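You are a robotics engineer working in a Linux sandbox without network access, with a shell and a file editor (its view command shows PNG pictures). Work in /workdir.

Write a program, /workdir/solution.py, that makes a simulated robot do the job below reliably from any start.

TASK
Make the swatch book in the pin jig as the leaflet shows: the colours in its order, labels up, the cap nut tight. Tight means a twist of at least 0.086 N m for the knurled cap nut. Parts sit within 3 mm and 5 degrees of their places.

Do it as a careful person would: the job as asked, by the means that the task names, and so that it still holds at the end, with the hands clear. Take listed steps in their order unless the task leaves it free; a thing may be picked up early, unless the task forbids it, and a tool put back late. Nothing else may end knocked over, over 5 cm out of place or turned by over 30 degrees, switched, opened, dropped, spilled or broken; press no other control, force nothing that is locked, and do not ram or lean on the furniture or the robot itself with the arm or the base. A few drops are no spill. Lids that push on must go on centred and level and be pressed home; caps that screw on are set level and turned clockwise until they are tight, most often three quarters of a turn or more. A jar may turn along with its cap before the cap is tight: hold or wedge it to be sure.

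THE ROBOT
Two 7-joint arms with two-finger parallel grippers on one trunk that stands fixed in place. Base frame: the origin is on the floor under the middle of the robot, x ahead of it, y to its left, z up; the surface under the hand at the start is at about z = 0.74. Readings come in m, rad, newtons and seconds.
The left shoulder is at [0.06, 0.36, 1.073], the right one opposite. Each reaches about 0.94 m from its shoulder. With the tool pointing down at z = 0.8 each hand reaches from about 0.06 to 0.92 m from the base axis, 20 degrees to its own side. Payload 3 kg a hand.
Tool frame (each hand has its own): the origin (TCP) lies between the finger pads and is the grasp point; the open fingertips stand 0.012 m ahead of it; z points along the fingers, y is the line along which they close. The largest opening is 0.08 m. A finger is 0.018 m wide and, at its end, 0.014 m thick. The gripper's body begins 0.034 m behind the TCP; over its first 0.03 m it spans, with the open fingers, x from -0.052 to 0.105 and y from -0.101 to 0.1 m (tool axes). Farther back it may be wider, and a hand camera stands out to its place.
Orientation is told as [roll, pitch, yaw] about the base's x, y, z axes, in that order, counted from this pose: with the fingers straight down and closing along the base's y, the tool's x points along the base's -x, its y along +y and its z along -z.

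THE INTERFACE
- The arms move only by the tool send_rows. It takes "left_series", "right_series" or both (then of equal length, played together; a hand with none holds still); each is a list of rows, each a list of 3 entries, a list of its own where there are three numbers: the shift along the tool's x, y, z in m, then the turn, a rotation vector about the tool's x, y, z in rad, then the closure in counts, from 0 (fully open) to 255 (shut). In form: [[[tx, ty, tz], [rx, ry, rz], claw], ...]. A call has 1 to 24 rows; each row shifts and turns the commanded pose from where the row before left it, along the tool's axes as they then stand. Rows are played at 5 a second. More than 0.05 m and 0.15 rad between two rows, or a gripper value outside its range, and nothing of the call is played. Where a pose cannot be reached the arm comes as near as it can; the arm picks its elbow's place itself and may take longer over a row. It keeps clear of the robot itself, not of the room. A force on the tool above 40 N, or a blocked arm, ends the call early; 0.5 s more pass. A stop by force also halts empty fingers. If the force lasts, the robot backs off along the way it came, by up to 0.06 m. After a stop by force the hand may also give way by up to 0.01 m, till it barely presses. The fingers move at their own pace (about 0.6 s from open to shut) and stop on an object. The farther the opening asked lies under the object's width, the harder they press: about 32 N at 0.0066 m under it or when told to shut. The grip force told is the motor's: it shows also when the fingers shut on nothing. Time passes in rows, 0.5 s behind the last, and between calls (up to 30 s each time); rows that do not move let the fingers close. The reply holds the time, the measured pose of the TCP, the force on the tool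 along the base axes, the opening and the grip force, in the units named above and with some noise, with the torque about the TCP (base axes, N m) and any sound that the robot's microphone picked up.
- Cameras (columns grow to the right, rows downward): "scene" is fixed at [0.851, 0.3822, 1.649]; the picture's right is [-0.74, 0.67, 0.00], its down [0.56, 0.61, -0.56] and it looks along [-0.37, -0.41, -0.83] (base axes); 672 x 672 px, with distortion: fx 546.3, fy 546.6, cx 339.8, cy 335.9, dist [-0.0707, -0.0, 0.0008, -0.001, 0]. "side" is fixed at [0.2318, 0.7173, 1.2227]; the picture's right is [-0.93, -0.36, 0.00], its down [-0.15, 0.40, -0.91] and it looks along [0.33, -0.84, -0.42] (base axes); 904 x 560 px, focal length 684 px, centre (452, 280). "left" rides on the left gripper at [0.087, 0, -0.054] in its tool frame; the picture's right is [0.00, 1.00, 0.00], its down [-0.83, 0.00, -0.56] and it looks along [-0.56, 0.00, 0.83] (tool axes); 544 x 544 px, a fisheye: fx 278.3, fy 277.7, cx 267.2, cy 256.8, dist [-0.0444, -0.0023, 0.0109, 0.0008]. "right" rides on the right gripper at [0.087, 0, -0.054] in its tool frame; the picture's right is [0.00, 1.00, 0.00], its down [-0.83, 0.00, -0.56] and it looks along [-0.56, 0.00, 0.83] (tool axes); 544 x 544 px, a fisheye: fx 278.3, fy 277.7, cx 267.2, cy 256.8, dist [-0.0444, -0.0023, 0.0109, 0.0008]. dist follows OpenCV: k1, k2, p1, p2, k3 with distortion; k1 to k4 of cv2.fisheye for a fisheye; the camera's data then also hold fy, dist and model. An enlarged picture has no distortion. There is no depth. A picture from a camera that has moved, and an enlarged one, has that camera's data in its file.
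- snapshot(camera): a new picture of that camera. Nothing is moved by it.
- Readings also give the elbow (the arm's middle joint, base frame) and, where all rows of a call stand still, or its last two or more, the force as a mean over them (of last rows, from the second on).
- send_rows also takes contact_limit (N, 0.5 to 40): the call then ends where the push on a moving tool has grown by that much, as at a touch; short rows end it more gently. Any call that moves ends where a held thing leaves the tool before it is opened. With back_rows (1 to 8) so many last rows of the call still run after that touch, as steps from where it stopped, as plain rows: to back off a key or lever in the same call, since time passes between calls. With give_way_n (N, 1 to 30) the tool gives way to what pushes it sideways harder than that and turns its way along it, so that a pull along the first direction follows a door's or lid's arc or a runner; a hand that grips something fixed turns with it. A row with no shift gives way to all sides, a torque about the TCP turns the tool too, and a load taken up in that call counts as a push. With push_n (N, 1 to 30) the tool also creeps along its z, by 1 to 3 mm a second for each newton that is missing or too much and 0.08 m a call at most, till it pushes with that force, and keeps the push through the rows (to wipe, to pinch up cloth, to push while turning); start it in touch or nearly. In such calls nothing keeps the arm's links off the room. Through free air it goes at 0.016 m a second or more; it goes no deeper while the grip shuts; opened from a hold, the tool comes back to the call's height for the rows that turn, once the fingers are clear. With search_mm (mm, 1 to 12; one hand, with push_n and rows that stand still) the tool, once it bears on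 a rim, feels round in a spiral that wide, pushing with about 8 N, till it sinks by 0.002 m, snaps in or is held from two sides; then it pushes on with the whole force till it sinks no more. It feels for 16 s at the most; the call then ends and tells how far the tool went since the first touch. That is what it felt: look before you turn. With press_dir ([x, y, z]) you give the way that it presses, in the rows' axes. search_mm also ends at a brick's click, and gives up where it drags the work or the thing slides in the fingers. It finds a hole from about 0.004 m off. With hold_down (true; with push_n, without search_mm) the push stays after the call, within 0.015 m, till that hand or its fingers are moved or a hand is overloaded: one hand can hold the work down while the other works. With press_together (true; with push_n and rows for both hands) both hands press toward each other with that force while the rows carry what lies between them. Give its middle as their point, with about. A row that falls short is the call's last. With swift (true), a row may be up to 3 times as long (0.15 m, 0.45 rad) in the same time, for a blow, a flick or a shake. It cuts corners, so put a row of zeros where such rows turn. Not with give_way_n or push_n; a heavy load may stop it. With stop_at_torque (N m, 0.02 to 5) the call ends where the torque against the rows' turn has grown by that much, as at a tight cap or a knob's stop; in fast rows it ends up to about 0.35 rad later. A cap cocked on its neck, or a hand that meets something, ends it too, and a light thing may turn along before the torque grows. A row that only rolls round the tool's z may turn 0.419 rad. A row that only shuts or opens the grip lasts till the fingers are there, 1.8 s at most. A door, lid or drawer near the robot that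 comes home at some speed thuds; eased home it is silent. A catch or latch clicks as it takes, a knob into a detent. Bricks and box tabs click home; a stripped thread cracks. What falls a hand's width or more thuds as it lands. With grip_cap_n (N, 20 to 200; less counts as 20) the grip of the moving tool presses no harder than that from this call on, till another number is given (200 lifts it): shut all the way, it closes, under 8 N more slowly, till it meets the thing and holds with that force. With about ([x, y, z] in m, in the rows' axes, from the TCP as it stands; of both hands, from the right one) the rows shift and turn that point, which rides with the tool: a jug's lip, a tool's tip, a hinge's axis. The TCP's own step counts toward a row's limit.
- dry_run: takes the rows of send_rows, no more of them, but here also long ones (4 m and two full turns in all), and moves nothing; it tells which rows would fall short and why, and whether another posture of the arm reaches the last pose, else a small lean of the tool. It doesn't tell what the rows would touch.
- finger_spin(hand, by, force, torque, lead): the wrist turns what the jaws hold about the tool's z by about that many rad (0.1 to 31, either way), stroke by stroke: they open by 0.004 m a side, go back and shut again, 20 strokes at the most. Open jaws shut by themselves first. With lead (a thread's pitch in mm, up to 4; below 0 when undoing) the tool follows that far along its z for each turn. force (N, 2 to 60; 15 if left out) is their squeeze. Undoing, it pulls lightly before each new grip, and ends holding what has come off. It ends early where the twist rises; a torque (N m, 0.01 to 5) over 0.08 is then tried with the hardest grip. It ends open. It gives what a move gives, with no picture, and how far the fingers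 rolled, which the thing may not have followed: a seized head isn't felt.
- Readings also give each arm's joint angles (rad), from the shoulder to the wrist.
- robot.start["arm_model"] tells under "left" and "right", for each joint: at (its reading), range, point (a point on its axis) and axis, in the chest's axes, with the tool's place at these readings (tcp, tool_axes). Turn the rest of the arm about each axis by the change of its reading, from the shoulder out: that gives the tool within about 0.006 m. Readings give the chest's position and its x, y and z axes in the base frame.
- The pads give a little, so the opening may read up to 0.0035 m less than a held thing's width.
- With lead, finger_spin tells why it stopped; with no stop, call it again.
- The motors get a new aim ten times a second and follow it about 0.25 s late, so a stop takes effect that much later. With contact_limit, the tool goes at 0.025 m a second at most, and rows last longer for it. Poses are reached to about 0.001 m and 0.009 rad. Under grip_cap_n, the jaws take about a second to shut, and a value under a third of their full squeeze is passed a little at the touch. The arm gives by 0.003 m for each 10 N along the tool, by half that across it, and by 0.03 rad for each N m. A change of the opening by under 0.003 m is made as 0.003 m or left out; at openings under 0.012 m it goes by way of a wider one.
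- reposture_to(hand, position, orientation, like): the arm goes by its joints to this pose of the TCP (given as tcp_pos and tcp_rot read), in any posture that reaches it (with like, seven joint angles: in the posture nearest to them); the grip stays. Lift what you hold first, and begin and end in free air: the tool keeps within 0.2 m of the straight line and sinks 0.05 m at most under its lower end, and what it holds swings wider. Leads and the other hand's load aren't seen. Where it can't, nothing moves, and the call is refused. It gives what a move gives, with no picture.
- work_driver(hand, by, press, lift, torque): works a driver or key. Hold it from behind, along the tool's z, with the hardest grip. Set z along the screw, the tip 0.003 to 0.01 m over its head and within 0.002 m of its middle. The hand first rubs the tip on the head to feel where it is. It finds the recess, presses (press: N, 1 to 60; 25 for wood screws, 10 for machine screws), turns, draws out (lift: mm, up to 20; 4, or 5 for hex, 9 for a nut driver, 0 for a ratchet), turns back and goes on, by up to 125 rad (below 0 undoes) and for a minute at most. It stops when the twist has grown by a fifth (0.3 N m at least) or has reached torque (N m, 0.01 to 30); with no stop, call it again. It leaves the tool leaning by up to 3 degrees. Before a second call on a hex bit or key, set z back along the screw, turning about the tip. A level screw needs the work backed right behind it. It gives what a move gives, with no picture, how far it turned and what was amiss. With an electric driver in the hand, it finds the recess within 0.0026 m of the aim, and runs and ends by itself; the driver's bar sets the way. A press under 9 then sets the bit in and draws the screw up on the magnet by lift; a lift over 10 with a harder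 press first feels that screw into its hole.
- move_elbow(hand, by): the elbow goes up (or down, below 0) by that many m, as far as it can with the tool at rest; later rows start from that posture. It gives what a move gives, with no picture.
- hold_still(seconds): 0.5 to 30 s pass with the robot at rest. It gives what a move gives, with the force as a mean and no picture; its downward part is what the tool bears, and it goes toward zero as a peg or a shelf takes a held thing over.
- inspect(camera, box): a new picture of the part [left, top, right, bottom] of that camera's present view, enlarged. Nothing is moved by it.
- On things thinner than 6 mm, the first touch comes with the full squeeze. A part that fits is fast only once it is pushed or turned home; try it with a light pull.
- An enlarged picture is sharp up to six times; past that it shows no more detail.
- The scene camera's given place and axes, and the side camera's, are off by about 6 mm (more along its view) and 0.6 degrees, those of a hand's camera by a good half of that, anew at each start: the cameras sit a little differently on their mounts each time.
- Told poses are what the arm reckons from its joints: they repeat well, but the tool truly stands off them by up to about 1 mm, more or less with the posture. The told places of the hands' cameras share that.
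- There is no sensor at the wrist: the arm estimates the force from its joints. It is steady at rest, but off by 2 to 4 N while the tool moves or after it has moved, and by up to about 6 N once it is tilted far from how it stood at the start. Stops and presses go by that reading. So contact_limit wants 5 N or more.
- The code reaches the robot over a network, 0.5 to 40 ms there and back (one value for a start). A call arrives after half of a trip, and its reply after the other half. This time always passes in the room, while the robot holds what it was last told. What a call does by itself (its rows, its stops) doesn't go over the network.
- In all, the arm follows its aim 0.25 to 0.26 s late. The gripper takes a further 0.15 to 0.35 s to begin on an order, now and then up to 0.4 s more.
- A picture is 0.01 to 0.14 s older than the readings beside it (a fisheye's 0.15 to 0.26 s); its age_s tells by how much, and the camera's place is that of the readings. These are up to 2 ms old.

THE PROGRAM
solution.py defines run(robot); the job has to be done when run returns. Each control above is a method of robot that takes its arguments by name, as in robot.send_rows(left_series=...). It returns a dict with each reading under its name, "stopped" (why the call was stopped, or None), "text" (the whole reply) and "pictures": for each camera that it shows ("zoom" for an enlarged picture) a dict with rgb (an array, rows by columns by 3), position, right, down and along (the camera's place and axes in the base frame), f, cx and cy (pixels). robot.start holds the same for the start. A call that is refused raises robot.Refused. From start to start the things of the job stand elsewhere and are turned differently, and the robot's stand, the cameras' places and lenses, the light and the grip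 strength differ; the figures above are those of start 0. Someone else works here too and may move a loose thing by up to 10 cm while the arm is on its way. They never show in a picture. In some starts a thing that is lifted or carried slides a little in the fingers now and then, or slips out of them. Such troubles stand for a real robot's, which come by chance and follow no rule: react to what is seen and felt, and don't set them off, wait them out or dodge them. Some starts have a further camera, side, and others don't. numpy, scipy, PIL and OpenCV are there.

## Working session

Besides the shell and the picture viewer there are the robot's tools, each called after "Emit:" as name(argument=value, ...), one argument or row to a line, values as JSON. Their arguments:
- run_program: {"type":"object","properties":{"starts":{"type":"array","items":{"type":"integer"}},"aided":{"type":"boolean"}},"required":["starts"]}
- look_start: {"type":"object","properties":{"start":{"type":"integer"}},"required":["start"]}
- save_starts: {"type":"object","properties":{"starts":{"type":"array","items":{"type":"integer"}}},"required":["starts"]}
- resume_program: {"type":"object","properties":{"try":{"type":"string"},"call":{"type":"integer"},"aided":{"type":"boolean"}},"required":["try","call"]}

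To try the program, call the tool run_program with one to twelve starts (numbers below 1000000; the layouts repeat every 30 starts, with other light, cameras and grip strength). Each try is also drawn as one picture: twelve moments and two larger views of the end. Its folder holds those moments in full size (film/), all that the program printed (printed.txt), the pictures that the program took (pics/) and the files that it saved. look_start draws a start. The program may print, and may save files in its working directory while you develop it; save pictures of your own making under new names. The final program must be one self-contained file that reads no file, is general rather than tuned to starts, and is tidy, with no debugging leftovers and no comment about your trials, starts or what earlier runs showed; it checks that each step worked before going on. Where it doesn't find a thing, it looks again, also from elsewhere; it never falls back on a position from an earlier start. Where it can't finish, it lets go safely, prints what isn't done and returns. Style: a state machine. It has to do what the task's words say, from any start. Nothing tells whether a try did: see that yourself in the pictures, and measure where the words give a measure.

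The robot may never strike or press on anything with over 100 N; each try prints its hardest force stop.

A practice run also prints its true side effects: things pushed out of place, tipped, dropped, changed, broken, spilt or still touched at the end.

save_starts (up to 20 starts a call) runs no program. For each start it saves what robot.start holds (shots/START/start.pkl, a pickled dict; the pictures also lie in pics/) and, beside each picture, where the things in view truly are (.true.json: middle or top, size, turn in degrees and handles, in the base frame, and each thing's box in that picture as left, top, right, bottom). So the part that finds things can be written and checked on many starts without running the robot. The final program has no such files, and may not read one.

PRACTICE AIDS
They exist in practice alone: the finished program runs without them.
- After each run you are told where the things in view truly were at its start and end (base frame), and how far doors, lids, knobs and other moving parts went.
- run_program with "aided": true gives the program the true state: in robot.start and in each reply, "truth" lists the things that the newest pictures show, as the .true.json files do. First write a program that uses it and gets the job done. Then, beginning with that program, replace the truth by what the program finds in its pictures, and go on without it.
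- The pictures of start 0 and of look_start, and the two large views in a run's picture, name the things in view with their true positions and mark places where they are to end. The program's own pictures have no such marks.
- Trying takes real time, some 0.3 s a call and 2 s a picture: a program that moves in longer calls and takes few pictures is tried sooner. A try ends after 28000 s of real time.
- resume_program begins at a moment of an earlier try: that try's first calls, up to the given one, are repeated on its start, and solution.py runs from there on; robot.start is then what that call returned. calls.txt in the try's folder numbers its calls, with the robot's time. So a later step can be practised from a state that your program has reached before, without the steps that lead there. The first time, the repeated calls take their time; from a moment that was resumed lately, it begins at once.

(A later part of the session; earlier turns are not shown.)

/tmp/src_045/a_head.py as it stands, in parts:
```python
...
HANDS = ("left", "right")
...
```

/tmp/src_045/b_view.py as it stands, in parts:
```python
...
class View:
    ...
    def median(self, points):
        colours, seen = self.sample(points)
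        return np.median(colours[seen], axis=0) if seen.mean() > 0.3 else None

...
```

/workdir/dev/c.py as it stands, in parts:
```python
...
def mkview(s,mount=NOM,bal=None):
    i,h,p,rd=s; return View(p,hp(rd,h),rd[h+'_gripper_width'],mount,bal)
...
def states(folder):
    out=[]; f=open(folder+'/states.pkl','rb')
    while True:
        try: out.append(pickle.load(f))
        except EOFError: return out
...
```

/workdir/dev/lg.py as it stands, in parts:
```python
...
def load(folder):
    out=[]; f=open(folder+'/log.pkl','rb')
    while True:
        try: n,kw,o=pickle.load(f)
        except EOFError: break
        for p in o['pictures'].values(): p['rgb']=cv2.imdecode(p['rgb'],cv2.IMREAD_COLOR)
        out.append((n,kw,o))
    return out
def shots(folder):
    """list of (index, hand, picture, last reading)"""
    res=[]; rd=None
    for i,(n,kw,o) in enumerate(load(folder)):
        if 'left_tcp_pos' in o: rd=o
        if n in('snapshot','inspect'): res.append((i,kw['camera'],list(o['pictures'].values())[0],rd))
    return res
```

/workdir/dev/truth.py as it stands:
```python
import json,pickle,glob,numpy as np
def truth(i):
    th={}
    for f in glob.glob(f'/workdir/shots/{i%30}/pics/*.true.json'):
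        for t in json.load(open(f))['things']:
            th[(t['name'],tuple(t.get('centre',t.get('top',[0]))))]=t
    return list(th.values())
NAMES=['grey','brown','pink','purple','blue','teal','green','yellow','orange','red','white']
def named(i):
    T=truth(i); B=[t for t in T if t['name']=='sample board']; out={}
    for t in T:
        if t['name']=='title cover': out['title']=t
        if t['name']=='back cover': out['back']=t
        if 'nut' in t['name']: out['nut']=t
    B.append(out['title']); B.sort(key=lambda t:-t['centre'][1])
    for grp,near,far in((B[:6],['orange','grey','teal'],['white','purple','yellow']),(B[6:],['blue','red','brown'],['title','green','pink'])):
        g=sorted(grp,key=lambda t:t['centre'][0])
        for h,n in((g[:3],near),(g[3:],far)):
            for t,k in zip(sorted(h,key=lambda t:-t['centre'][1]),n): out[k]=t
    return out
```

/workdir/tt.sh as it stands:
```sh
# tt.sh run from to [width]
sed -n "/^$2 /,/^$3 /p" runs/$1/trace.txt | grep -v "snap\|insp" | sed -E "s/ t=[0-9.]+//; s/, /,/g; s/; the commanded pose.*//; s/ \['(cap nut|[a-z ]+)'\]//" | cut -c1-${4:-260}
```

```bash
cd /workdir && cat src/b_view.py; sed -n 1,14p src/c_find.py; cat dev/vw.py; ls runs/047_start209/pics | head -30
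```

```text
# ---------------------------------------------------------------- pictures

def log_colour(rgb):
    logs = np.log(rgb + 12.0)
    red, green, blue = logs[..., 0], logs[..., 1], logs[..., 2]
    return np.stack([logs.mean(-1), red - green, green - blue], axis=-1)


def colour_gap(seen, colour, shade=0.45):
    """How unlike two colours are (1 is a usual spread); hue counts most, brightness least."""
    strength = np.hypot(colour[1], colour[2])
    along = colour[1:] / strength if strength > 1e-6 else np.array([1.0, 0.0])
    gap = seen - colour
    fading = (gap[..., 1] * along[0] + gap[..., 2] * along[1]) / (0.05 + 0.2 * strength)
    hue = (gap[..., 2] * along[0] - gap[..., 1] * along[1]) / (0.045 + 0.06 * strength ** 2)
    return np.sqrt(fading ** 2 + hue ** 2 + (gap[..., 0] / shade) ** 2)


def likeness(seen, colour, shade=0.45):
    """From 0 to 1: near this colour, and nearer to it than to the bench's wood."""
    gap = colour_gap(seen, colour, shade)
    lead = colour_gap(seen, WOOD, 1.0) - colour_gap(seen, colour, 1.0)
    return np.clip(0.5 + lead, 0.0, 1.0) / (1.0 + (gap / 1.7) ** 4)


def look_up(image, pixels):
    flat = np.asarray(pixels, np.float32).reshape(-1, 2)
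    rows = np.resize(flat, (-(-len(flat) // 512), 512, 2))
    values = cv2.remap(image, rows, None, cv2.INTER_LINEAR, borderMode=cv2.BORDER_CONSTANT)
    return values.reshape(-1, *image.shape[2:])[:len(flat)].reshape(
        *pixels.shape[:-1], *image.shape[2:])


def camera_pose(picture):
    pose = pose_at(picture["position"])
    axes = np.column_stack([picture["right"], picture["down"], picture["along"]])
    pose[:3, :3] = Rotation.from_matrix(axes).as_matrix()
    return pose


class View:
    """A picture from a hand's camera, with its colours balanced on the bench's wood."""

    def __init__(self, picture, hand_pose, opening, mount, balance=None):
        self.picture = picture
        self.hand_pose = hand_pose
        self.pose = hand_pose @ mount
        self.rgb = cv2.GaussianBlur(np.asarray(picture["rgb"], np.float32), (0, 0), 0.7)
        self.open = self._open_part(opening)
        self.colour = log_colour(self.rgb)
        self.balance = self._bench_balance() if balance is None else balance
        self.colour -= self.balance.astype(np.float32)

    def project(self, points, pose=None):
        pose = self.pose if pose is None else pose
        local = (np.asarray(points, float) - pose[:3, 3]) @ pose[:3, :3]
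        radius = np.hypot(local[..., 0], local[..., 1]) + 1e-12
        angle = np.minimum(np.arctan2(radius, local[..., 2]), 1.5)
        lens = self.picture
        bent = angle * np.polyval([*lens["dist"][::-1], 1.0], angle ** 2) / radius
        return np.stack([lens["f"] * local[..., 0] * bent + lens["cx"],
                         lens["fy"] * local[..., 1] * bent + lens["cy"]], axis=-1)

    def sample(self, points):
        """The colours at these points, and which of the points are in view."""
        pixels = self.project(points)
        return look_up(self.colour, pixels), look_up(self.open, pixels) > 0.99

    def median(self, points):
        colours, seen = self.sample(points)
        return np.median(colours[seen], axis=0) if seen.mean() > 0.3 else None

    def _open_part(self, opening):
        """The pixels that show neither the lens's rim nor the hand itself."""
        mask = np.zeros(self.rgb.shape[:2], np.uint8)
        lens = self.picture
        cv2.circle(mask, (round(lens["cx"]), round(lens["cy"])), round(1.02 * lens["f"]), 1, -1)
        rim = self.project(transform(self.hand_pose, grid([0.0], np.linspace(-0.2, 0.2, 41), 0.035)[0]))
        cv2.fillPoly(mask, [np.int32([*rim, (rim[-1, 0], 9999), (rim[0, 0], 9999)])], 0)
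        for side in (-1, 1):
            finger = [(x, side * (opening / 2 + out), z) for x in (-0.01, 0.01)
                      for out, z in ((0, -0.013), (0.016, -0.013), (0, 0.012), (0.03, 0.04), (0.01, 0.04))]
            hull = cv2.convexHull(np.int32(self.project(transform(self.hand_pose, finger))))
            cv2.fillConvexPoly(mask, hull, 0)
        mask = cv2.erode(mask, np.ones((9, 9)), borderType=cv2.BORDER_CONSTANT, borderValue=0)
        return mask.astype(np.float32)

    def _bench_balance(self):
        x, y = self.pose[:2, 3]
        colours, seen = self.sample(grid(x + np.arange(0.0, 0.35, 0.004),
                                         y + np.arange(-0.25, 0.25, 0.004), BENCH_Z))
        colours, wood = colours[seen], WOOD
        for width in (0.2, 0.15, 0.1, 0.1):
            wood = np.median(colours[np.hypot(*(colours - wood)[:, 1:].T) < width], axis=0)
        return wood - WOOD


class CloseUp:
    """An enlarged part of a hand camera's picture, which has no distortion."""

    def __init__(self, picture, view):
        self.picture, self.pose = picture, view.pose
        rgb = cv2.GaussianBlur(np.asarray(picture["rgb"], np.float32), (0, 0), 1.0)
        self.colour = log_colour(rgb) - view.balance.astype(np.float32)

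    def project(self, points):
        local = (np.asarray(points, float) - self.pose[:3, 3]) @ self.pose[:3, :3]
        return self.picture["f"] * local[..., :2] / local[..., 2:] + (self.picture["cx"], self.picture["cy"])


class Outline:
    """Points and outward normals round the upper face of a flat thing, and points within it."""

    def __init__(self, length, width, thickness, corner, pitch, inset):
        self.length, self.width, self.thickness = length, width, thickness
        points, normals = [], []
        for normal in np.array([(1.0, 0, 0), (-1.0, 0, 0), (0, 1.0, 0), (0, -1.0, 0)]):
            out, span = (length, width) if normal[0] else (width, length)
            reach = span / 2 - corner
            for along in np.linspace(-reach, reach, round(2 * reach / pitch) + 1):
                points.append(normal * out / 2 + np.cross((0, 0, 1), normal) * along)
                normals.append(normal)
        self.points, self.normals = np.array(points), np.array(normals)
        self.within = self.points - inset * self.normals

    def silhouette(self, view, pose):
        """The outline's points as the camera sees them, their pixels and their normals there."""
        camera = transform(inverse(pose), view.pose[:3, 3])
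        side_seen = np.sum((camera - self.points) * self.normals, axis=1) > 0
        points = self.points - np.outer(side_seen, (0, 0, self.thickness))
        pixels = view.project(transform(pose, points))
        tangents = view.project(transform(pose, points + 1e-4 * np.cross((0, 0, 1), self.normals))) - pixels
        tangents /= np.linalg.norm(tangents, axis=1, keepdims=True) + 1e-12
        return points, pixels, np.stack([-tangents[:, 1], tangents[:, 0]], axis=1)


BOARD = Outline(BOARD_LENGTH, BOARD_WIDTH, BOARD_THICKNESS, 0.005, 0.0025, 0.003)
PLATE = Outline(PLATE_LENGTH, PLATE_WIDTH, PLATE_THICKNESS, 0.003, 0.003, 0.005)
LEAFLET = Outline(LEAFLET_HEIGHT, LEAFLET_WIDTH, 0.0, 0.01, 0.01, 0.006)


@dataclass
class Edges:
    """Where a picture shows the points of an outline."""
    view: View
    points: np.ndarray
    pixels: np.ndarray
    normals: np.ndarray
    sides: np.ndarray
    in_view: int

    def misses(self, pose, camera=None):
        placed = self.view.project(transform(pose, self.points), camera)
        return np.sum((placed - self.pixels) * self.normals, axis=1)


@dataclass
class Fit:
    """A fitted pose, the share of its outline that the picture bears out, and its colour."""
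    pose: np.ndarray
    support: float
    colour: np.ndarray


def trace_edges(view, outline, pose, colour, reach):
    """Searches across the outline, `reach` pixels each way, for where the colour ends."""
    points, pixels, normals = outline.silhouette(view, pose)
    steps = np.arange(-reach - 4.0, reach + 5.0)
    lines = pixels[:, None] + steps[None, :, None] * normals[:, None]
    tangents = np.stack([normals[:, 1], -normals[:, 0]], axis=1)[:, None]
    rgb = np.mean([look_up(view.rgb, lines + k * tangents) for k in (-2, -1, 0, 1, 2)], axis=0)
    seen = log_colour(rgb) - view.balance
    member = likeness(seen, colour)
    inner = (member[:, 1:-7] + member[:, 2:-6]) / 2
    outer = (member[:, 6:-2] + member[:, 7:-1]) / 2
    slope = np.linalg.norm(np.gradient(rgb, axis=1), axis=2)
    change = np.linalg.norm((seen[:, 5:-3] - seen[:, 3:-5]) * (0.6, 1.0, 1.0), axis=2)
    score = (inner - 0.85 * outer) * np.sqrt(change)
    best = np.argmax(score * (1.0 - 0.3 * (steps[4:-4] / reach) ** 2), axis=1)
    rows = np.arange(len(best))
    peak = best + 3 + np.argmax([slope[rows, best + 3 + k] for k in range(3)], axis=0)
    before, top, after = (slope[rows, peak + k] for k in (-1, 0, 1))
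    fraction = np.clip((after - before) / np.maximum(2 * (2 * top - before - after), 1e-6), -0.7, 0.7)
    found = pixels + (steps[peak] + fraction)[:, None] * normals
    in_view = look_up(view.open, pixels) > 0.99
    good = in_view & (score[rows, best] > 0.04) & (change[rows, best] > 0.05)
    # Where a side face shows, it is uncertain which of its two edges was found.
    side_face = np.linalg.norm(pixels - view.project(transform(pose, outline.points)), axis=1)
    normals = normals / (1.0 + side_face[:, None])
    return Edges(view, points[good], found[good], normals[good], outline.normals[good], int(in_view.sum()))


def fit_outline(view, outline, guess, colour, spreads, reaches=(12, 8, 4, 3), pivot=None):
    """Moves the guess until the outline lies on the picture's edges.

    A thing that turns about a known pivot need not show its ends as well as its sides.
    """
    frame = guess if pivot is None else pivot
    step, pose, offset = np.zeros(6), guess, inverse(frame) @ guess
    for reach in reaches:
        colours, seen = view.sample(transform(pose, outline.within))
        alike = seen & (colour_gap(colours, colour) < 2.5)
        if alike.sum() >= 10:
            colour = np.median(colours[alike], axis=0)
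        edges = trace_edges(view, outline, pose, colour, reach)
        if len(edges.points) < 12:
            return Fit(pose, 0.0, colour)
        step = minimise(lambda x: edges.misses(frame @ nudge(x) @ offset), step, spreads, reach / 5)
        pose = frame @ nudge(step) @ offset
    close = np.abs(edges.misses(pose)) < 1.0
    pinned = pivot is not None or np.abs(edges.sides[close, :2]).sum(axis=0).min() >= 6
    support = close.sum() / max(edges.in_view, 0.6 * len(outline.points))
    return Fit(pose, float(support * pinned), colour)


def match_rectangles(view, outline, member, z, centre, extent, count, cell=0.002):
    """The level poses at which a rectangle best covers what `member` picks out of the colours."""
    size = 2 * round(extent / cell) + 1
    offsets = (np.arange(size) - size // 2) * cell
    places, yaws = grid(centre[0] + offsets, centre[1] + offsets, z), np.radians(np.arange(-90, 90, 4))
    colours, seen = view.sample(places)
    picked = np.where(seen, member(colours), 0.0).astype(np.float32)
    inner = np.array([round(side / cell) // 2 * 2 - 1 for side in (outline.width, outline.length)])
    outer, scores = inner + 10, np.zeros((len(yaws), size, size), np.float32)
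    for index, yaw in enumerate(yaws):
        turn = cv2.getRotationMatrix2D((size // 2, size // 2), -np.degrees(yaw), 1.0)
        upright = cv2.warpAffine(picked, turn, (size, size))
        inside = cv2.blur(upright, tuple(inner.tolist()))
        whole = cv2.blur(upright, tuple(outer.tolist()))
        ring = (whole * outer.prod() - inside * inner.prod()) / (outer.prod() - inner.prod())
        scores[index] = cv2.warpAffine(inside - ring, turn, (size, size),
                                       flags=cv2.INTER_LINEAR | cv2.WARP_INVERSE_MAP)
    poses = []
    while len(poses) < count and scores.max() > 0.2:
        index, i, j = np.unravel_index(np.argmax(scores), scores.shape)
        poses.append(pose_at(places[i, j], yaws[index]))
        near = np.linalg.norm(places - places[i, j], axis=2) < 0.7 * outline.width
        scores[near & (np.abs(np.sin(yaws - yaws[index])) < 0.3)[:, None, None]] = 0.0
    return poses


# ---------------------------------------------------------------- finding things

def find_jig(view):
    """The jig's plate in a wide view; its post's end is taken to be the one away from the robot."""
    guesses = match_rectangles(view, PLATE, lambda seen: likeness(seen, PLATE_BLUE),
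                               BENCH_Z + PLATE_THICKNESS, view.hand_pose[:2, 3], 0.5, 3, 0.003)
    fits = [fit_outline(view, PLATE, guess, PLATE_BLUE, (0.02, 0.02, 0.003, 0.005, 0.005, 0.1), (8, 5, 3))
            for guess in guesses]
    return max((fit for fit in fits if fit.support > 0.6), key=lambda fit: fit.support, default=None)


def calibrate(views, jig):
"""vw.py run:idx ... : last snapshot at or before idx"""
from c import *
T=[]
for a in sys.argv[1:]:
    run,i=a.split(':'); run=os.path.basename(glob.glob('runs/'+run.replace('_','_start'))[0])
    idx=[sh[0] for sh in shots('runs/'+run)]; i=[k for k in idx if k<=int(i)][-1]
    v,st=getview(run,i); im=bright(v.picture['rgb'][...,::-1])[:400,40:504].copy()
    cv2.putText(im,f'{a} {i}',(5,15),0,.5,(255,255,255),1); T.append(cv2.resize(im,None,fx=.8,fy=.8,interpolation=cv2.INTER_AREA))
n=min(3,len(T)); T+=[T[0]*0]*(-len(T)%n)
cv2.imwrite('v/a.png',np.vstack([np.hstack(T[k:k+n]) for k in range(0,len(T),n)]))
000_left.json
000_left.png
000_right.json
000_right.png
000_scene.json
000_scene.png
000_side.json
000_side.png
002_left.json
002_left.png
004_left.json
004_left.png
006_left.json
006_left.png
009_left.json
009_left.png
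011_right.json
011_right.png
015_left.json
015_left.png
017_left.json
017_left.png
020_left.json
020_left.png
022_left.json
022_left.png
025_left.json
025_left.png
029_left.json
029_left.png
```

```bash
cd /workdir && cat dev/c.py; python - <<'E'
import cv2,numpy as np
P='runs/047_start209/pics/'
T=[cv2.imread(P+n+'.png') for n in ['002_left','011_right','015_left','020_left']]
cv2.imwrite('v/a.png',np.vstack([np.hstack(T[:2]),np.hstack(T[2:])]))
E
```

```text
import sys,os,glob; sys.path[:0]=['dev','.']
exec(''.join(open(f).read() for f in sorted(glob.glob('src/*.py'))))
from truth import *; from mont import *; from lg import *; import time
np.set_printoptions(precision=3,suppress=True,linewidth=170)
def hp(rd,h): return pose_at(rd[h+'_tcp_pos'],*rd[h+'_tcp_rot'][::-1])
NOM=pose_at((-.087,0,.054)); NOM[:3,:3]=Rotation.from_rotvec([1.882,1.880,.58]).as_matrix()
def mkview(s,mount=NOM,bal=None):
    i,h,p,rd=s; return View(p,hp(rd,h),rd[h+'_gripper_width'],mount,bal)
def sv(i,h):
    d=pickle.load(open(f'shots/{i}/start.pkl','rb'))
    return View(d['pictures'][h],hp(d,h),.08,NOM)
def draw(v,items,im=None):
    if im is None:
        im=v.picture['rgb'][...,::-1].copy(); im[v.open<1]//=2
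    for o,p in items:
        for u in o.silhouette(v,p)[1][::2]: cv2.circle(im,tuple(np.int32(np.round(u))),0,(0,255,0),-1)
        if o is BOARD: cv2.circle(im,tuple(np.int32(np.round(v.project(transform(p,(HOLE_X,0,0)))))),5,(0,0,255),1)
    return im
def jig_true(i):
    return np.array(json.load(open('dev/jigs.json'))[i%30])
def states(folder):
    out=[]; f=open(folder+'/states.pkl','rb')
    while True:
        try: out.append(pickle.load(f))
        except EOFError: return out
_C={}
def getview(run,i):
    folder='runs/'+run
    if run not in _C: _C.clear(); _C[run]=({s[0]:s for s in shots(folder)},states(folder))
    S,ST=_C[run]; s=S[i]; a=ST[-1][2][1]; st=[x for x in ST if x[0]<i][-1]
    return mkview(s,a['mount'][s[1]],a['balance'][s[1]]),st
def bright(im): return np.clip(im*(110/np.median(im[100:300,150:400])),0,255).astype(np.uint8)
```

View /workdir/v/a.png

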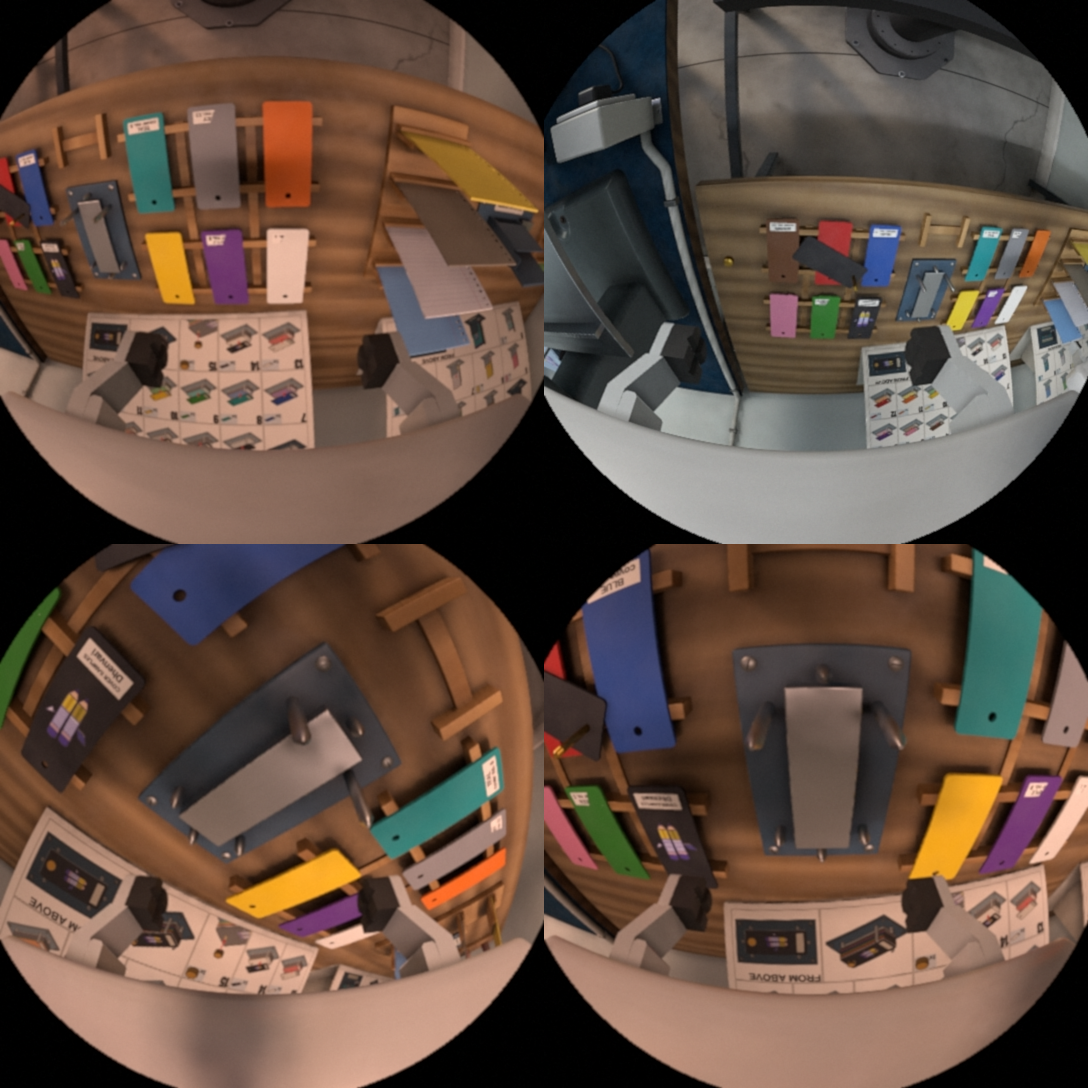

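```bash
cd /workdir && cat dev/lg.py; cat > dev/bal.py <<'E'
from c import *
rows=[]
for f in sorted(glob.glob('runs/0*')):
    if not os.path.exists(f+'/log.pkl'): continue
    try: L=pickle.load(open(f+'/states.pkl','rb'))
    except Exception: continue
    if L[1]!='locate_jig' or int(f[5:8])<25: continue
    S=list(shots(f))
    for h in HANDS:
        for s in [s for s in S if s[1]==h][:4]:
            v=mkview(s); raw=v.colour+v.balance
            body=np.median(raw[480:530,170:370].reshape(-1,3),axis=0)
            rows.append((f[5:],h,s[0],v.balance,body))
pickle.dump(rows,open('/tmp/bal.pkl','wb'))
B=np.array([r[3] for r in rows]); W=np.array([r[4] for r in rows])
print(len(rows)); print('bal',B.mean(0),B.std(0),B.min(0),B.max(0)); D=W-B
print('body-bal',np.median(D,0),D.std(0),np.percentile(D,[0,1,5,95,99,100],axis=0))
for r,d in zip(rows,D):
    if np.hypot(*(d-np.median(D,0))[1:])>0.08: print(r)
E
python dev/bal.py
```

```text
import pickle,cv2,numpy as np,glob
def load(folder):
    out=[]; f=open(folder+'/log.pkl','rb')
    while True:
        try: n,kw,o=pickle.load(f)
        except EOFError: break
        for p in o['pictures'].values(): p['rgb']=cv2.imdecode(p['rgb'],cv2.IMREAD_COLOR)
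        out.append((n,kw,o))
    return out
def shots(folder):
    """list of (index, hand, picture, last reading)"""
    res=[]; rd=None
    for i,(n,kw,o) in enumerate(load(folder)):
        if 'left_tcp_pos' in o: rd=o
        if n in('snapshot','inspect'): res.append((i,kw['camera'],list(o['pictures'].values())[0],rd))
    return res
553
bal [ 4.55  -0.018 -0.013] [0.143 0.037 0.037] [ 4.155 -0.134 -0.15 ] [5.188 0.125 0.126]
body-bal [0.31  0.012 0.02 ] [0.245 0.031 0.047] [[-0.185 -0.07  -0.07 ]
 [-0.078 -0.051 -0.053]
 [ 0.003 -0.037 -0.038]
 [ 0.787  0.055  0.107]
 [ 0.916  0.072  0.148]
 [ 1.048  0.192  0.279]]
('026_start60', 'left', 7, array([ 4.458,  0.019, -0.022]), array([4.453, 0.051, 0.08 ]))
('026_start68', 'left', 7, array([ 4.429, -0.02 , -0.036]), array([4.437, 0.025, 0.082]))
('027_start101', 'left', 7, array([ 4.79 , -0.083, -0.075]), array([ 4.823, -0.019,  0.071]))
('027_start101', 'right', 17, array([ 4.762, -0.049, -0.061]), array([4.891, 0.008, 0.041]))
('027_start109', 'left', 7, array([ 4.472, -0.049, -0.016]), array([ 4.763, -0.013,  0.085]))
('027_start110', 'right', 19, array([ 4.42 , -0.028,  0.003]), array([ 5.053, -0.065, -0.044]))
('027_start114', 'left', 7, array([ 4.307, -0.031,  0.007]), array([4.513, 0.02 , 0.112]))
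('027_start115', 'left', 7, array([ 4.435, -0.057, -0.044]), array([ 4.509, -0.018,  0.062]))
('027_start115', 'right', 19, array([ 4.447, -0.033, -0.015]), array([ 5.066, -0.057, -0.071]))
('027_start116', 'left', 7, array([4.402, 0.039, 0.03 ]), array([4.529, 0.077, 0.13 ]))
('027_start116', 'right', 17, array([4.508, 0.01 , 0.016]), array([4.721, 0.071, 0.115]))
('027_start98', 'left', 7, array([ 4.506,  0.015, -0.026]), array([4.555, 0.064, 0.085]))
('034_start101', 'left', 7, array([ 4.789, -0.083, -0.075]), array([ 4.821, -0.02 ,  0.071]))
('034_start101', 'right', 17, array([ 4.741, -0.048, -0.061]), array([4.874, 0.007, 0.039]))
('034_start109', 'left', 7, array([ 4.468, -0.048, -0.016]), array([ 4.763, -0.013,  0.085]))
('034_start114', 'left', 7, array([ 4.309, -0.03 ,  0.007]), array([4.517, 0.02 , 0.111]))
('034_start116', 'left', 7, array([4.402, 0.038, 0.03 ]), array([4.529, 0.077, 0.131]))
('034_start116', 'right', 17, array([4.513, 0.01 , 0.017]), array([4.714, 0.072, 0.119]))
('034_start98', 'left', 7, array([ 4.505,  0.014, -0.026]), array([4.552, 0.063, 0.084]))
('037_start120', 'left', 5, array([4.487, 0.002, 0.007]), array([ 4.873, -0.034, -0.044]))
('037_start120', 'left', 7, array([ 4.489, -0.002,  0.001]), array([4.531, 0.04 , 0.098]))
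('037_start120', 'left', 10, array([ 4.41, -0.  ,  0.  ]), array([ 4.91 , -0.044, -0.056]))
('037_start120', 'right', 19, array([4.567, 0.013, 0.009]), array([ 5.169, -0.036, -0.062]))
('037_start120', 'right', 22, array([4.646, 0.014, 0.006]), array([ 5.117, -0.028, -0.047]))
('037_start120', 'right', 24, array([4.499, 0.012, 0.004]), array([ 5.056, -0.024, -0.042]))
('037_start121', 'left', 2, array([ 4.469, -0.001,  0.051]), array([ 5.027, -0.058,  0.006]))
('037_start123', 'left', 7, array([4.336, 0.045, 0.03 ]), array([4.417, 0.089, 0.154]))
('037_start124', 'left', 7, array([ 4.526,  0.005, -0.001]), array([4.554, 0.048, 0.101]))
('037_start125', 'right', 19, array([ 4.455,  0.004, -0.001]), array([ 5.123, -0.031, -0.058]))
('037_start128', 'left', 7, array([ 4.642, -0.09 , -0.084]), array([ 4.605, -0.033,  0.015]))
('037_start138', 'left', 7, array([ 4.302, -0.034, -0.017]), array([ 4.543, -0.001,  0.095]))
('037_start138', 'right', 17, array([ 4.485, -0.079, -0.035]), array([ 4.729, -0.026,  0.062]))
('037_start146', 'left', 7, array([ 4.431, -0.018, -0.014]), array([4.557, 0.022, 0.084]))
('037_start146', 'right', 17, array([ 4.466, -0.031, -0.007]), array([4.68 , 0.033, 0.095]))
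('044_start127', 'left', 7, array([ 4.671, -0.059, -0.046]), array([ 4.642, -0.023,  0.075]))
('044_start134', 'left', 7, array([4.616, 0.034, 0.029]), array([4.548, 0.094, 0.176]))
('044_start134', 'right', 17, array([4.664, 0.081, 0.059]), array([4.657, 0.144, 0.149]))
('044_start135', 'left', 7, array([ 4.452, -0.012, -0.025]), array([4.678, 0.042, 0.086]))
('044_start137', 'left', 7, array([4.493, 0.023, 0.019]), array([4.612, 0.076, 0.114]))
('044_start137', 'right', 17, array([4.583, 0.032, 0.024]), array([4.667, 0.095, 0.144]))
('044_start139', 'left', 7, array([ 4.278, -0.012, -0.069]), array([4.35 , 0.034, 0.028]))
('044_start142', 'left', 7, array([ 4.919, -0.002,  0.016]), array([4.892, 0.032, 0.126]))
('045_start143', 'left', 7, array([ 4.508, -0.034, -0.003]), array([4.569, 0.021, 0.105]))
('045_start144', 'left', 7, array([ 4.469, -0.024, -0.025]), array([4.598, 0.014, 0.074]))
('045_start145', 'left', 5, array([ 4.288, -0.001,  0.027]), array([ 4.984, -0.047, -0.009]))
('045_start145', 'left', 10, array([ 4.155, -0.002,  0.023]), array([ 4.97 , -0.045, -0.022]))
('045_start145', 'right', 19, array([ 4.301, -0.001,  0.024]), array([ 5.277, -0.049, -0.025]))
('045_start145', 'right', 22, array([4.283, 0.   , 0.023]), array([ 5.111, -0.05 , -0.021]))
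('045_start145', 'right', 24, array([ 4.315, -0.004,  0.022]), array([ 5.187, -0.045, -0.018]))
('045_start153', 'left', 7, array([ 4.535, -0.047, -0.049]), array([ 4.664, -0.008,  0.062]))
('045_start170', 'left', 7, array([4.751, 0.003, 0.   ]), array([4.736, 0.064, 0.132]))
('045_start170', 'right', 17, array([ 4.725, -0.022, -0.017]), array([4.688, 0.048, 0.06 ]))
('045_start176', 'left', 7, array([ 4.602, -0.002, -0.04 ]), array([4.687, 0.047, 0.109]))
('045_start176', 'right', 17, array([ 4.661,  0.005, -0.031]), array([4.745, 0.09 , 0.106]))
('045_start179', 'left', 2, array([4.669, 0.07 , 0.037]), array([ 4.84, -0.  , -0.  ]))
('045_start179', 'left', 5, array([4.492, 0.058, 0.038]), array([ 4.981,  0.   , -0.006]))
('045_start179', 'left', 9, array([4.516, 0.058, 0.032]), array([ 5.057,  0.007, -0.011]))
('045_start179', 'right', 18, array([ 4.583,  0.02 , -0.013]), array([ 5.132, -0.045, -0.067]))
('045_start179', 'right', 21, array([ 4.545,  0.017, -0.018]), array([ 4.98 , -0.032, -0.055]))
('047_start181', 'left', 7, array([ 4.423, -0.061, -0.057]), array([4.524, 0.   , 0.085]))
('047_start181', 'right', 17, array([ 4.59 , -0.058, -0.041]), array([ 4.656, -0.005,  0.066]))
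('047_start182', 'left', 7, array([ 4.203, -0.133, -0.12 ]), array([ 4.35 , -0.1  , -0.008]))
('047_start182', 'right', 17, array([ 4.609, -0.062, -0.09 ]), array([ 4.797, -0.007,  0.009]))
('047_start183', 'left', 7, array([ 4.315, -0.054, -0.039]), array([ 4.299, -0.002,  0.109]))
('047_start183', 'right', 17, array([ 4.61 , -0.021, -0.061]), array([4.747, 0.038, 0.037]))
('047_start185', 'left', 7, array([ 4.703, -0.056, -0.026]), array([ 4.715, -0.002,  0.086]))
('047_start186', 'left', 7, array([ 4.596, -0.062, -0.047]), array([4.503, 0.012, 0.091]))
('047_start188', 'left', 7, array([4.65 , 0.117, 0.12 ]), array([4.651, 0.144, 0.224]))
('047_start188', 'right', 19, array([4.695, 0.016, 0.047]), array([ 5.073, -0.031, -0.006]))
('047_start189', 'left', 7, array([ 4.397, -0.058, -0.039]), array([ 4.491, -0.025,  0.077]))
('047_start209', 'left', 2, array([ 4.888,  0.037, -0.15 ]), array([4.812, 0.229, 0.129]))
('047_start209', 'left', 4, array([ 5.104,  0.058, -0.122]), array([4.993, 0.23 , 0.126]))
('047_start209', 'left', 6, array([ 4.486,  0.091, -0.061]), array([4.913, 0.225, 0.124]))
('047_start209', 'left', 8, array([ 4.926,  0.038, -0.15 ]), array([4.848, 0.229, 0.129]))
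```

```bash
cd /workdir && sh tt.sh 047_start183 262 330 170 | sed -E "s/ q=\[[^]]*\]?//" | grep -v "== \|shows_label"
```

```text
262 send r {'contact_limit': 7} p=[392.5,-365.6,761.8] r=[-0.002,-0.002,0.012] w=0.0665 g=0.1 F=[1.1,-1.1,1.7]
263 send r {'grip_cap_n': 20} p=[392.5,-365.6,761.8] r=[-0.002,-0.002,0.012] w=0.0514 g=20.4 F=[1.2,-1.4,1.8]
264 send r  p=[392.7,-365.4,781.4] r=[-0.002,-0.002,0.011] w=0.0514 g=20.6 F=[1.5,-0.9,-0.9]
265 send r  p=[488.9,-137.6,821.9] r=[-0.004,-0.002,-0.011] w=0.0455 g=0.0 F=[0.6,-0.2,-0.5] !! ['stopped in row 11 (right hand): the hel
  # SETBACK it slipped out of the fingers
266 send r  p=[488.9,-137.6,821.9] r=[-0.004,-0.002,-0.011] w=0.0655 g=0.0 F=[0.6,0.0,-0.4]
267 send r  p=[488.8,-137.6,842.1] r=[-0.004,-0.002,-0.011] w=0.0655 g=0.0 F=[0.8,0.1,-0.4]
268 send r  p=[427.7,-120.8,968.1] r=[0.004,-0.002,-0.002] w=0.0655 g=0.2 F=[1.1,0.9,-0.3]
  # find_boards {'red': 0.98,'white': 1.0,'title cover': 1.0}
  # plan [-22.8,-63.2,-0.7] rpy[11.5,-0.0,1.4] left [88.5,2.4,8.7] rpy[-0.0,-11.5,-90.0] 3.4 [-0.032 -0.    -0.   ]
270 send r  p=[396.9,-429.8,1008.0] r=[0.005,0.0,-0.002] w=0.0655 g=0.0 F=[0.0,-1.0,0.4]
271 move l {'by': 0.3} p=[397.5,190.3,1008.1] r=[0.002,-0.003,-0.004] w=0.0665 g=0.1 F=[-1.0,-2.0,-0.3] !! ['left hand out of reach,app
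272 send l  p=[542.8,-181.3,827.0] r=[0.003,0.0,-1.562] w=0.0157 g=0.0 F=[-1.5,-1.0,-1.2]
  # find_boards red [454.7,-175.7,751.3] rpy[7.7,-3.0,2.6] s=0.55 c=[-0.164  0.827  0.043] rel=-0.12 ev=[ 0.    0.    0.66 -0.02]
  # find_boards red [452.4,-180.8,742.5] rpy[-84.1,4.9,-2.3] s=0.82 c=[-0.203  0.837  0.058] rel=-0.42 ev=[ 0.    0.    0.19 -0.03]
  # plan [-24.5,-61.8,-5.5] rpy[-84.1,4.9,-1.8] right [28.5,-23.0,-1.2] rpy[90.0,0.0,0.0] 2.6 None
  # plan [-24.5,-61.8,-5.5] rpy[-84.1,4.9,-1.8] right [28.5,-23.0,-1.2] rpy[90.0,0.0,0.0] 2.6 None
274 send l  p=[397.0,191.1,1007.7] r=[-0.007,-0.003,0.002] w=0.0157 g=0.0 F=[0.7,-2.0,-0.8]
275 move r {'by': 0.3} p=[397.8,-429.9,1008.1] r=[0.002,0.0,-0.002] w=0.0655 g=0.2 F=[0.9,0.4,-0.1] !! ['right hand out of reach,appro
276 send r  p=[482.4,-185.2,832.4] r=[0.098,0.087,-0.035] w=0.0206 g=0.0 F=[1.6,0.0,1.2]
  # find_boards red [454.1,-180.8,748.4] rpy[10.8,-0.1,0.3] s=1.00 c=[-0.442  1.026  0.038] rel=-0.26 ev=[0.   0.   1.34 0.  ]
  # plan [-22.9,-61.1,-0.7] rpy[11.5,-0.0,0.9] left [88.5,2.4,8.8] rpy[-0.0,-11.5,-90.0] 3.9 [-0.032 -0.     0.   ]
  # plan [-22.9,-61.1,-0.7] rpy[11.5,-0.0,0.9] left [88.5,2.4,8.8] rpy[-0.0,-11.5,-90.0] 3.9 [-0.032 -0.     0.   ]
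278 send r  p=[397.7,-430.7,1007.9] r=[0.0,0.0,0.002] w=0.0206 g=0.0 F=[3.3,-0.2,-0.2]
279 move l {'by': 0.3} p=[397.3,190.9,1008.5] r=[-0.004,-0.003,0.002] w=0.0157 g=0.2 F=[0.5,-2.5,-1.0] !! ['left hand out of reach,appr
280 send l  p=[541.2,-179.7,824.7] r=[-0.004,0.005,-1.569] w=0.0157 g=0.0 F=[-0.4,-0.6,0.5]
  # find_boards red [454.4,-175.1,751.7] rpy[7.0,-3.2,2.8] s=0.55 c=[-0.206  0.82   0.047] rel=-0.11 ev=[ 0.    0.    0.52 -0.04]
  # find_boards red [451.0,-186.1,735.9] rpy[-84.1,12.2,-6.1] s=0.82 c=[-0.276  0.837  0.062] rel=-0.44 ev=[ 0.    0.    0.37 -0.02]
  # plan [-25.8,-67.1,-12.1] rpy[-84.1,12.2,-5.6] right [0.0,-30.0,-1.2] rpy[90.0,0.0,0.0] 1.7 None
282 send l  p=[397.5,191.5,1007.7] r=[-0.003,0.002,-0.002] w=0.0157 g=0.0 F=[0.3,-2.7,0.4]
283 move r {'by': 0.3} p=[397.9,-430.3,1008.0] r=[-0.002,0.0,0.002] w=0.0206 g=0.1 F=[-0.2,0.9,0.3] !! ['right hand out of reach,appro
284 send r  p=[456.5,-190.7,834.6] r=[0.105,0.213,-0.104] w=0.0206 g=0.1 F=[0.7,-0.1,0.2]
  # find_boards red [454.0,-181.3,748.0] rpy[10.3,-0.1,0.4] s=1.00 c=[-0.395  1.013  0.036] rel=-0.30 ev=[ 0.    0.    1.13 -0.01]
  # plan [-23.0,-61.5,-0.7] rpy[11.5,-0.0,1.1] left [88.5,2.4,8.8] rpy[-0.0,-11.5,-90.0] 3.9 [-0.024 -0.    -0.   ]
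286 send r  p=[396.7,-430.2,1008.1] r=[0.003,0.0,-0.002] w=0.0206 g=0.1 F=[0.7,0.2,0.3]
287 move l {'by': 0.3} p=[397.3,190.8,1007.7] r=[0.0,0.002,-0.001] w=0.0157 g=0.1 F=[0.2,-1.0,-0.3] !! ['left hand out of reach,approac
288 send l  p=[542.8,-179.1,826.7] r=[0.003,0.003,-1.561] w=0.0157 g=0.1 F=[0.3,-1.1,-1.1]
  # find_boards red [449.1,-193.6,723.8] rpy[-79.4,-0.3,0.5] s=0.82 c=[-0.358  0.736  0.056] rel=-0.40 ev=[ 0.    0.    0.69 -0.04]
  # plan [-27.7,-74.6,-24.2] rpy[-79.4,-0.3,1.0] right [19.0,-30.0,-1.2] rpy[90.0,0.0,0.0] 3.0 None
290 send l  p=[397.9,191.0,1008.6] r=[-0.002,0.0,0.0] w=0.0157 g=0.0 F=[-0.3,-2.3,0.5]
291 move r {'by': 0.3} p=[397.2,-429.7,1007.9] r=[0.002,0.0,-0.003] w=0.0206 g=0.0 F=[0.9,-0.6,0.4] !! ['right hand out of reach,appr
292 send r  p=[468.0,-200.4,822.9] r=[0.181,-0.005,0.011] w=0.0206 g=0.0 F=[1.1,0.0,1.0]
  # find_boards red [454.1,-181.1,748.5] rpy[11.0,0.1,0.3] s=1.00 c=[-0.472  1.043  0.038] rel=-0.21 ev=[0.   0.   0.85 0.01]
  # plan [-22.9,-61.4,-0.7] rpy[11.5,0.0,1.0] left [88.5,2.4,8.8] rpy[0.0,-11.5,-90.0] 3.8 [-0.032 -0.     0.   ]
294 send r  p=[397.8,-430.2,1007.3] r=[0.006,0.0,0.002] w=0.0206 g=0.0 F=[0.7,0.8,-0.2]
295 send l  p=[542.0,-179.8,826.4] r=[0.004,0.001,-1.567] w=0.0157 g=0.1 F=[1.2,-1.5,-0.2]
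  # find_boards red [450.8,-187.5,734.1] rpy[-82.8,13.0,-6.8] s=0.82 c=[-0.233  0.81   0.065] rel=-0.54 ev=[ 0.    0.    0.47 -0.03]
  # plan [-26.0,-68.5,-13.9] rpy[-82.8,13.0,-6.3] right [0.0,-30.0,-1.2] rpy[90.0,0.0,0.0] 1.7 None
297 send l  p=[397.8,191.5,1008.9] r=[-0.003,0.0,-0.002] w=0.0157 g=0.0 F=[1.5,-3.5,-1.3]
298 send r  p=[456.8,-193.4,832.3] r=[0.122,0.229,-0.119] w=0.0206 g=0.1 F=[-0.2,0.4,0.5]
  # find_boards red [453.9,-181.4,748.4] rpy[10.5,0.0,0.4] s=1.00 c=[-0.448  1.019  0.04 ] rel=-0.32 ev=[ 0.    0.    1.01 -0.01]
  # SETBACK it could not be brought within a grip
300 send r  p=[456.8,-193.5,832.3] r=[0.122,0.229,-0.119] w=0.0206 g=0.0 F=[-0.3,0.4,0.4]
301 send r  p=[456.3,-193.3,852.7] r=[0.122,0.229,-0.12] w=0.0206 g=0.1 F=[1.2,-0.2,-0.4]
302 send r  p=[427.5,-119.9,967.2] r=[0.004,0.0,0.002] w=0.0206 g=0.1 F=[1.4,0.4,1.0]
  # find_boards {'red': 0.98,'white': 1.0,'title cover': 1.0}
  # plan [-23.2,-62.7,-0.7] rpy[11.6,-0.0,1.3] left [88.5,2.4,8.7] rpy[-0.0,-11.6,-90.0] 3.5 [-0.024 -0.     0.   ]
304 send r  p=[397.0,-430.1,1007.9] r=[0.002,-0.002,0.005] w=0.0206 g=0.1 F=[2.0,0.3,1.1]
305 send l  p=[542.6,-181.0,826.8] r=[0.003,0.002,-1.559] w=0.0157 g=0.1 F=[0.9,-1.7,0.1]
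  # find_boards red [454.6,-175.9,750.7] rpy[7.7,-2.7,2.3] s=0.55 c=[-0.264  0.776  0.047] rel=-0.18 ev=[ 0.    0.    0.69 -0.05]
  # find_boards red [450.8,-187.8,732.1] rpy[-80.6,12.3,-6.1] s=0.83 c=[-0.314  0.81   0.059] rel=-0.51 ev=[ 0.    0.    0.4  -0.03]
  # plan [-26.0,-68.8,-15.9] rpy[-80.6,12.3,-5.6] right [0.0,-30.0,-1.2] rpy[90.0,0.0,0.0] 1.7 None
307 send l  p=[398.1,191.2,1009.0] r=[-0.002,0.002,-0.004] w=0.0157 g=0.1 F=[-0.3,-2.2,0.7]
308 send r  p=[456.3,-195.2,830.2] r=[0.164,0.211,-0.105] w=0.0206 g=0.1 F=[0.6,0.0,0.7]
  # find_boards red [454.2,-181.3,748.5] rpy[10.8,0.0,0.4] s=1.00 c=[-0.44   1.018  0.042] rel=-0.36 ev=[0.   0.   1.04 0.01]
  # plan [-22.8,-61.6,-0.7] rpy[11.5,0.0,1.0] left [88.5,2.4,8.8] rpy[0.0,-11.5,-90.0] 3.8 [-0.032 -0.     0.   ]
310 send r  p=[397.5,-430.0,1008.6] r=[0.004,-0.001,0.0] w=0.0206 g=0.1 F=[0.3,0.8,-0.2]
311 send l  p=[543.2,-179.8,826.2] r=[-0.002,0.001,-1.564] w=0.0157 g=0.0 F=[-0.9,-1.5,0.6]
  # find_boards red [450.5,-187.6,733.3] rpy[-82.7,13.1,-6.7] s=0.82 c=[-0.283  0.814  0.066] rel=-0.54 ev=[ 0.    0.    0.37 -0.03]
  # plan [-26.2,-68.6,-14.7] rpy[-82.7,13.1,-6.2] right [0.0,-30.0,-1.2] rpy[90.0,0.0,0.0] 1.8 None
313 send l  p=[397.7,191.1,1009.3] r=[-0.002,0.004,-0.001] w=0.0157 g=0.0 F=[-0.2,-2.2,0.6]
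314 send r  p=[456.9,-194.5,831.7] r=[0.127,0.23,-0.119] w=0.0206 g=0.0 F=[1.0,0.9,0.9]
  # find_boards red [454.0,-181.7,748.3] rpy[11.0,0.0,0.4] s=1.00 c=[-0.481  1.014  0.038] rel=-0.34 ev=[ 0.    0.    1.01 -0.01]
  # plan [-23.0,-61.9,-0.7] rpy[11.5,0.0,1.0] left [88.5,2.4,8.8] rpy[0.0,-11.5,-90.0] 3.5 [-0.032 -0.     0.   ]
316 send r  p=[397.4,-429.7,1008.4] r=[0.0,0.002,-0.002] w=0.0206 g=0.1 F=[1.2,0.5,0.1]
317 send l  p=[542.8,-180.0,826.1] r=[-0.002,0.0,-1.56] w=0.0157 g=0.1 F=[0.2,-1.4,-0.1]
  # find_boards red [452.5,-181.2,742.9] rpy[-86.0,5.1,-2.4] s=0.82 c=[-0.294  0.805  0.062] rel=-0.50 ev=[ 0.    0.    0.47 -0.03]
```

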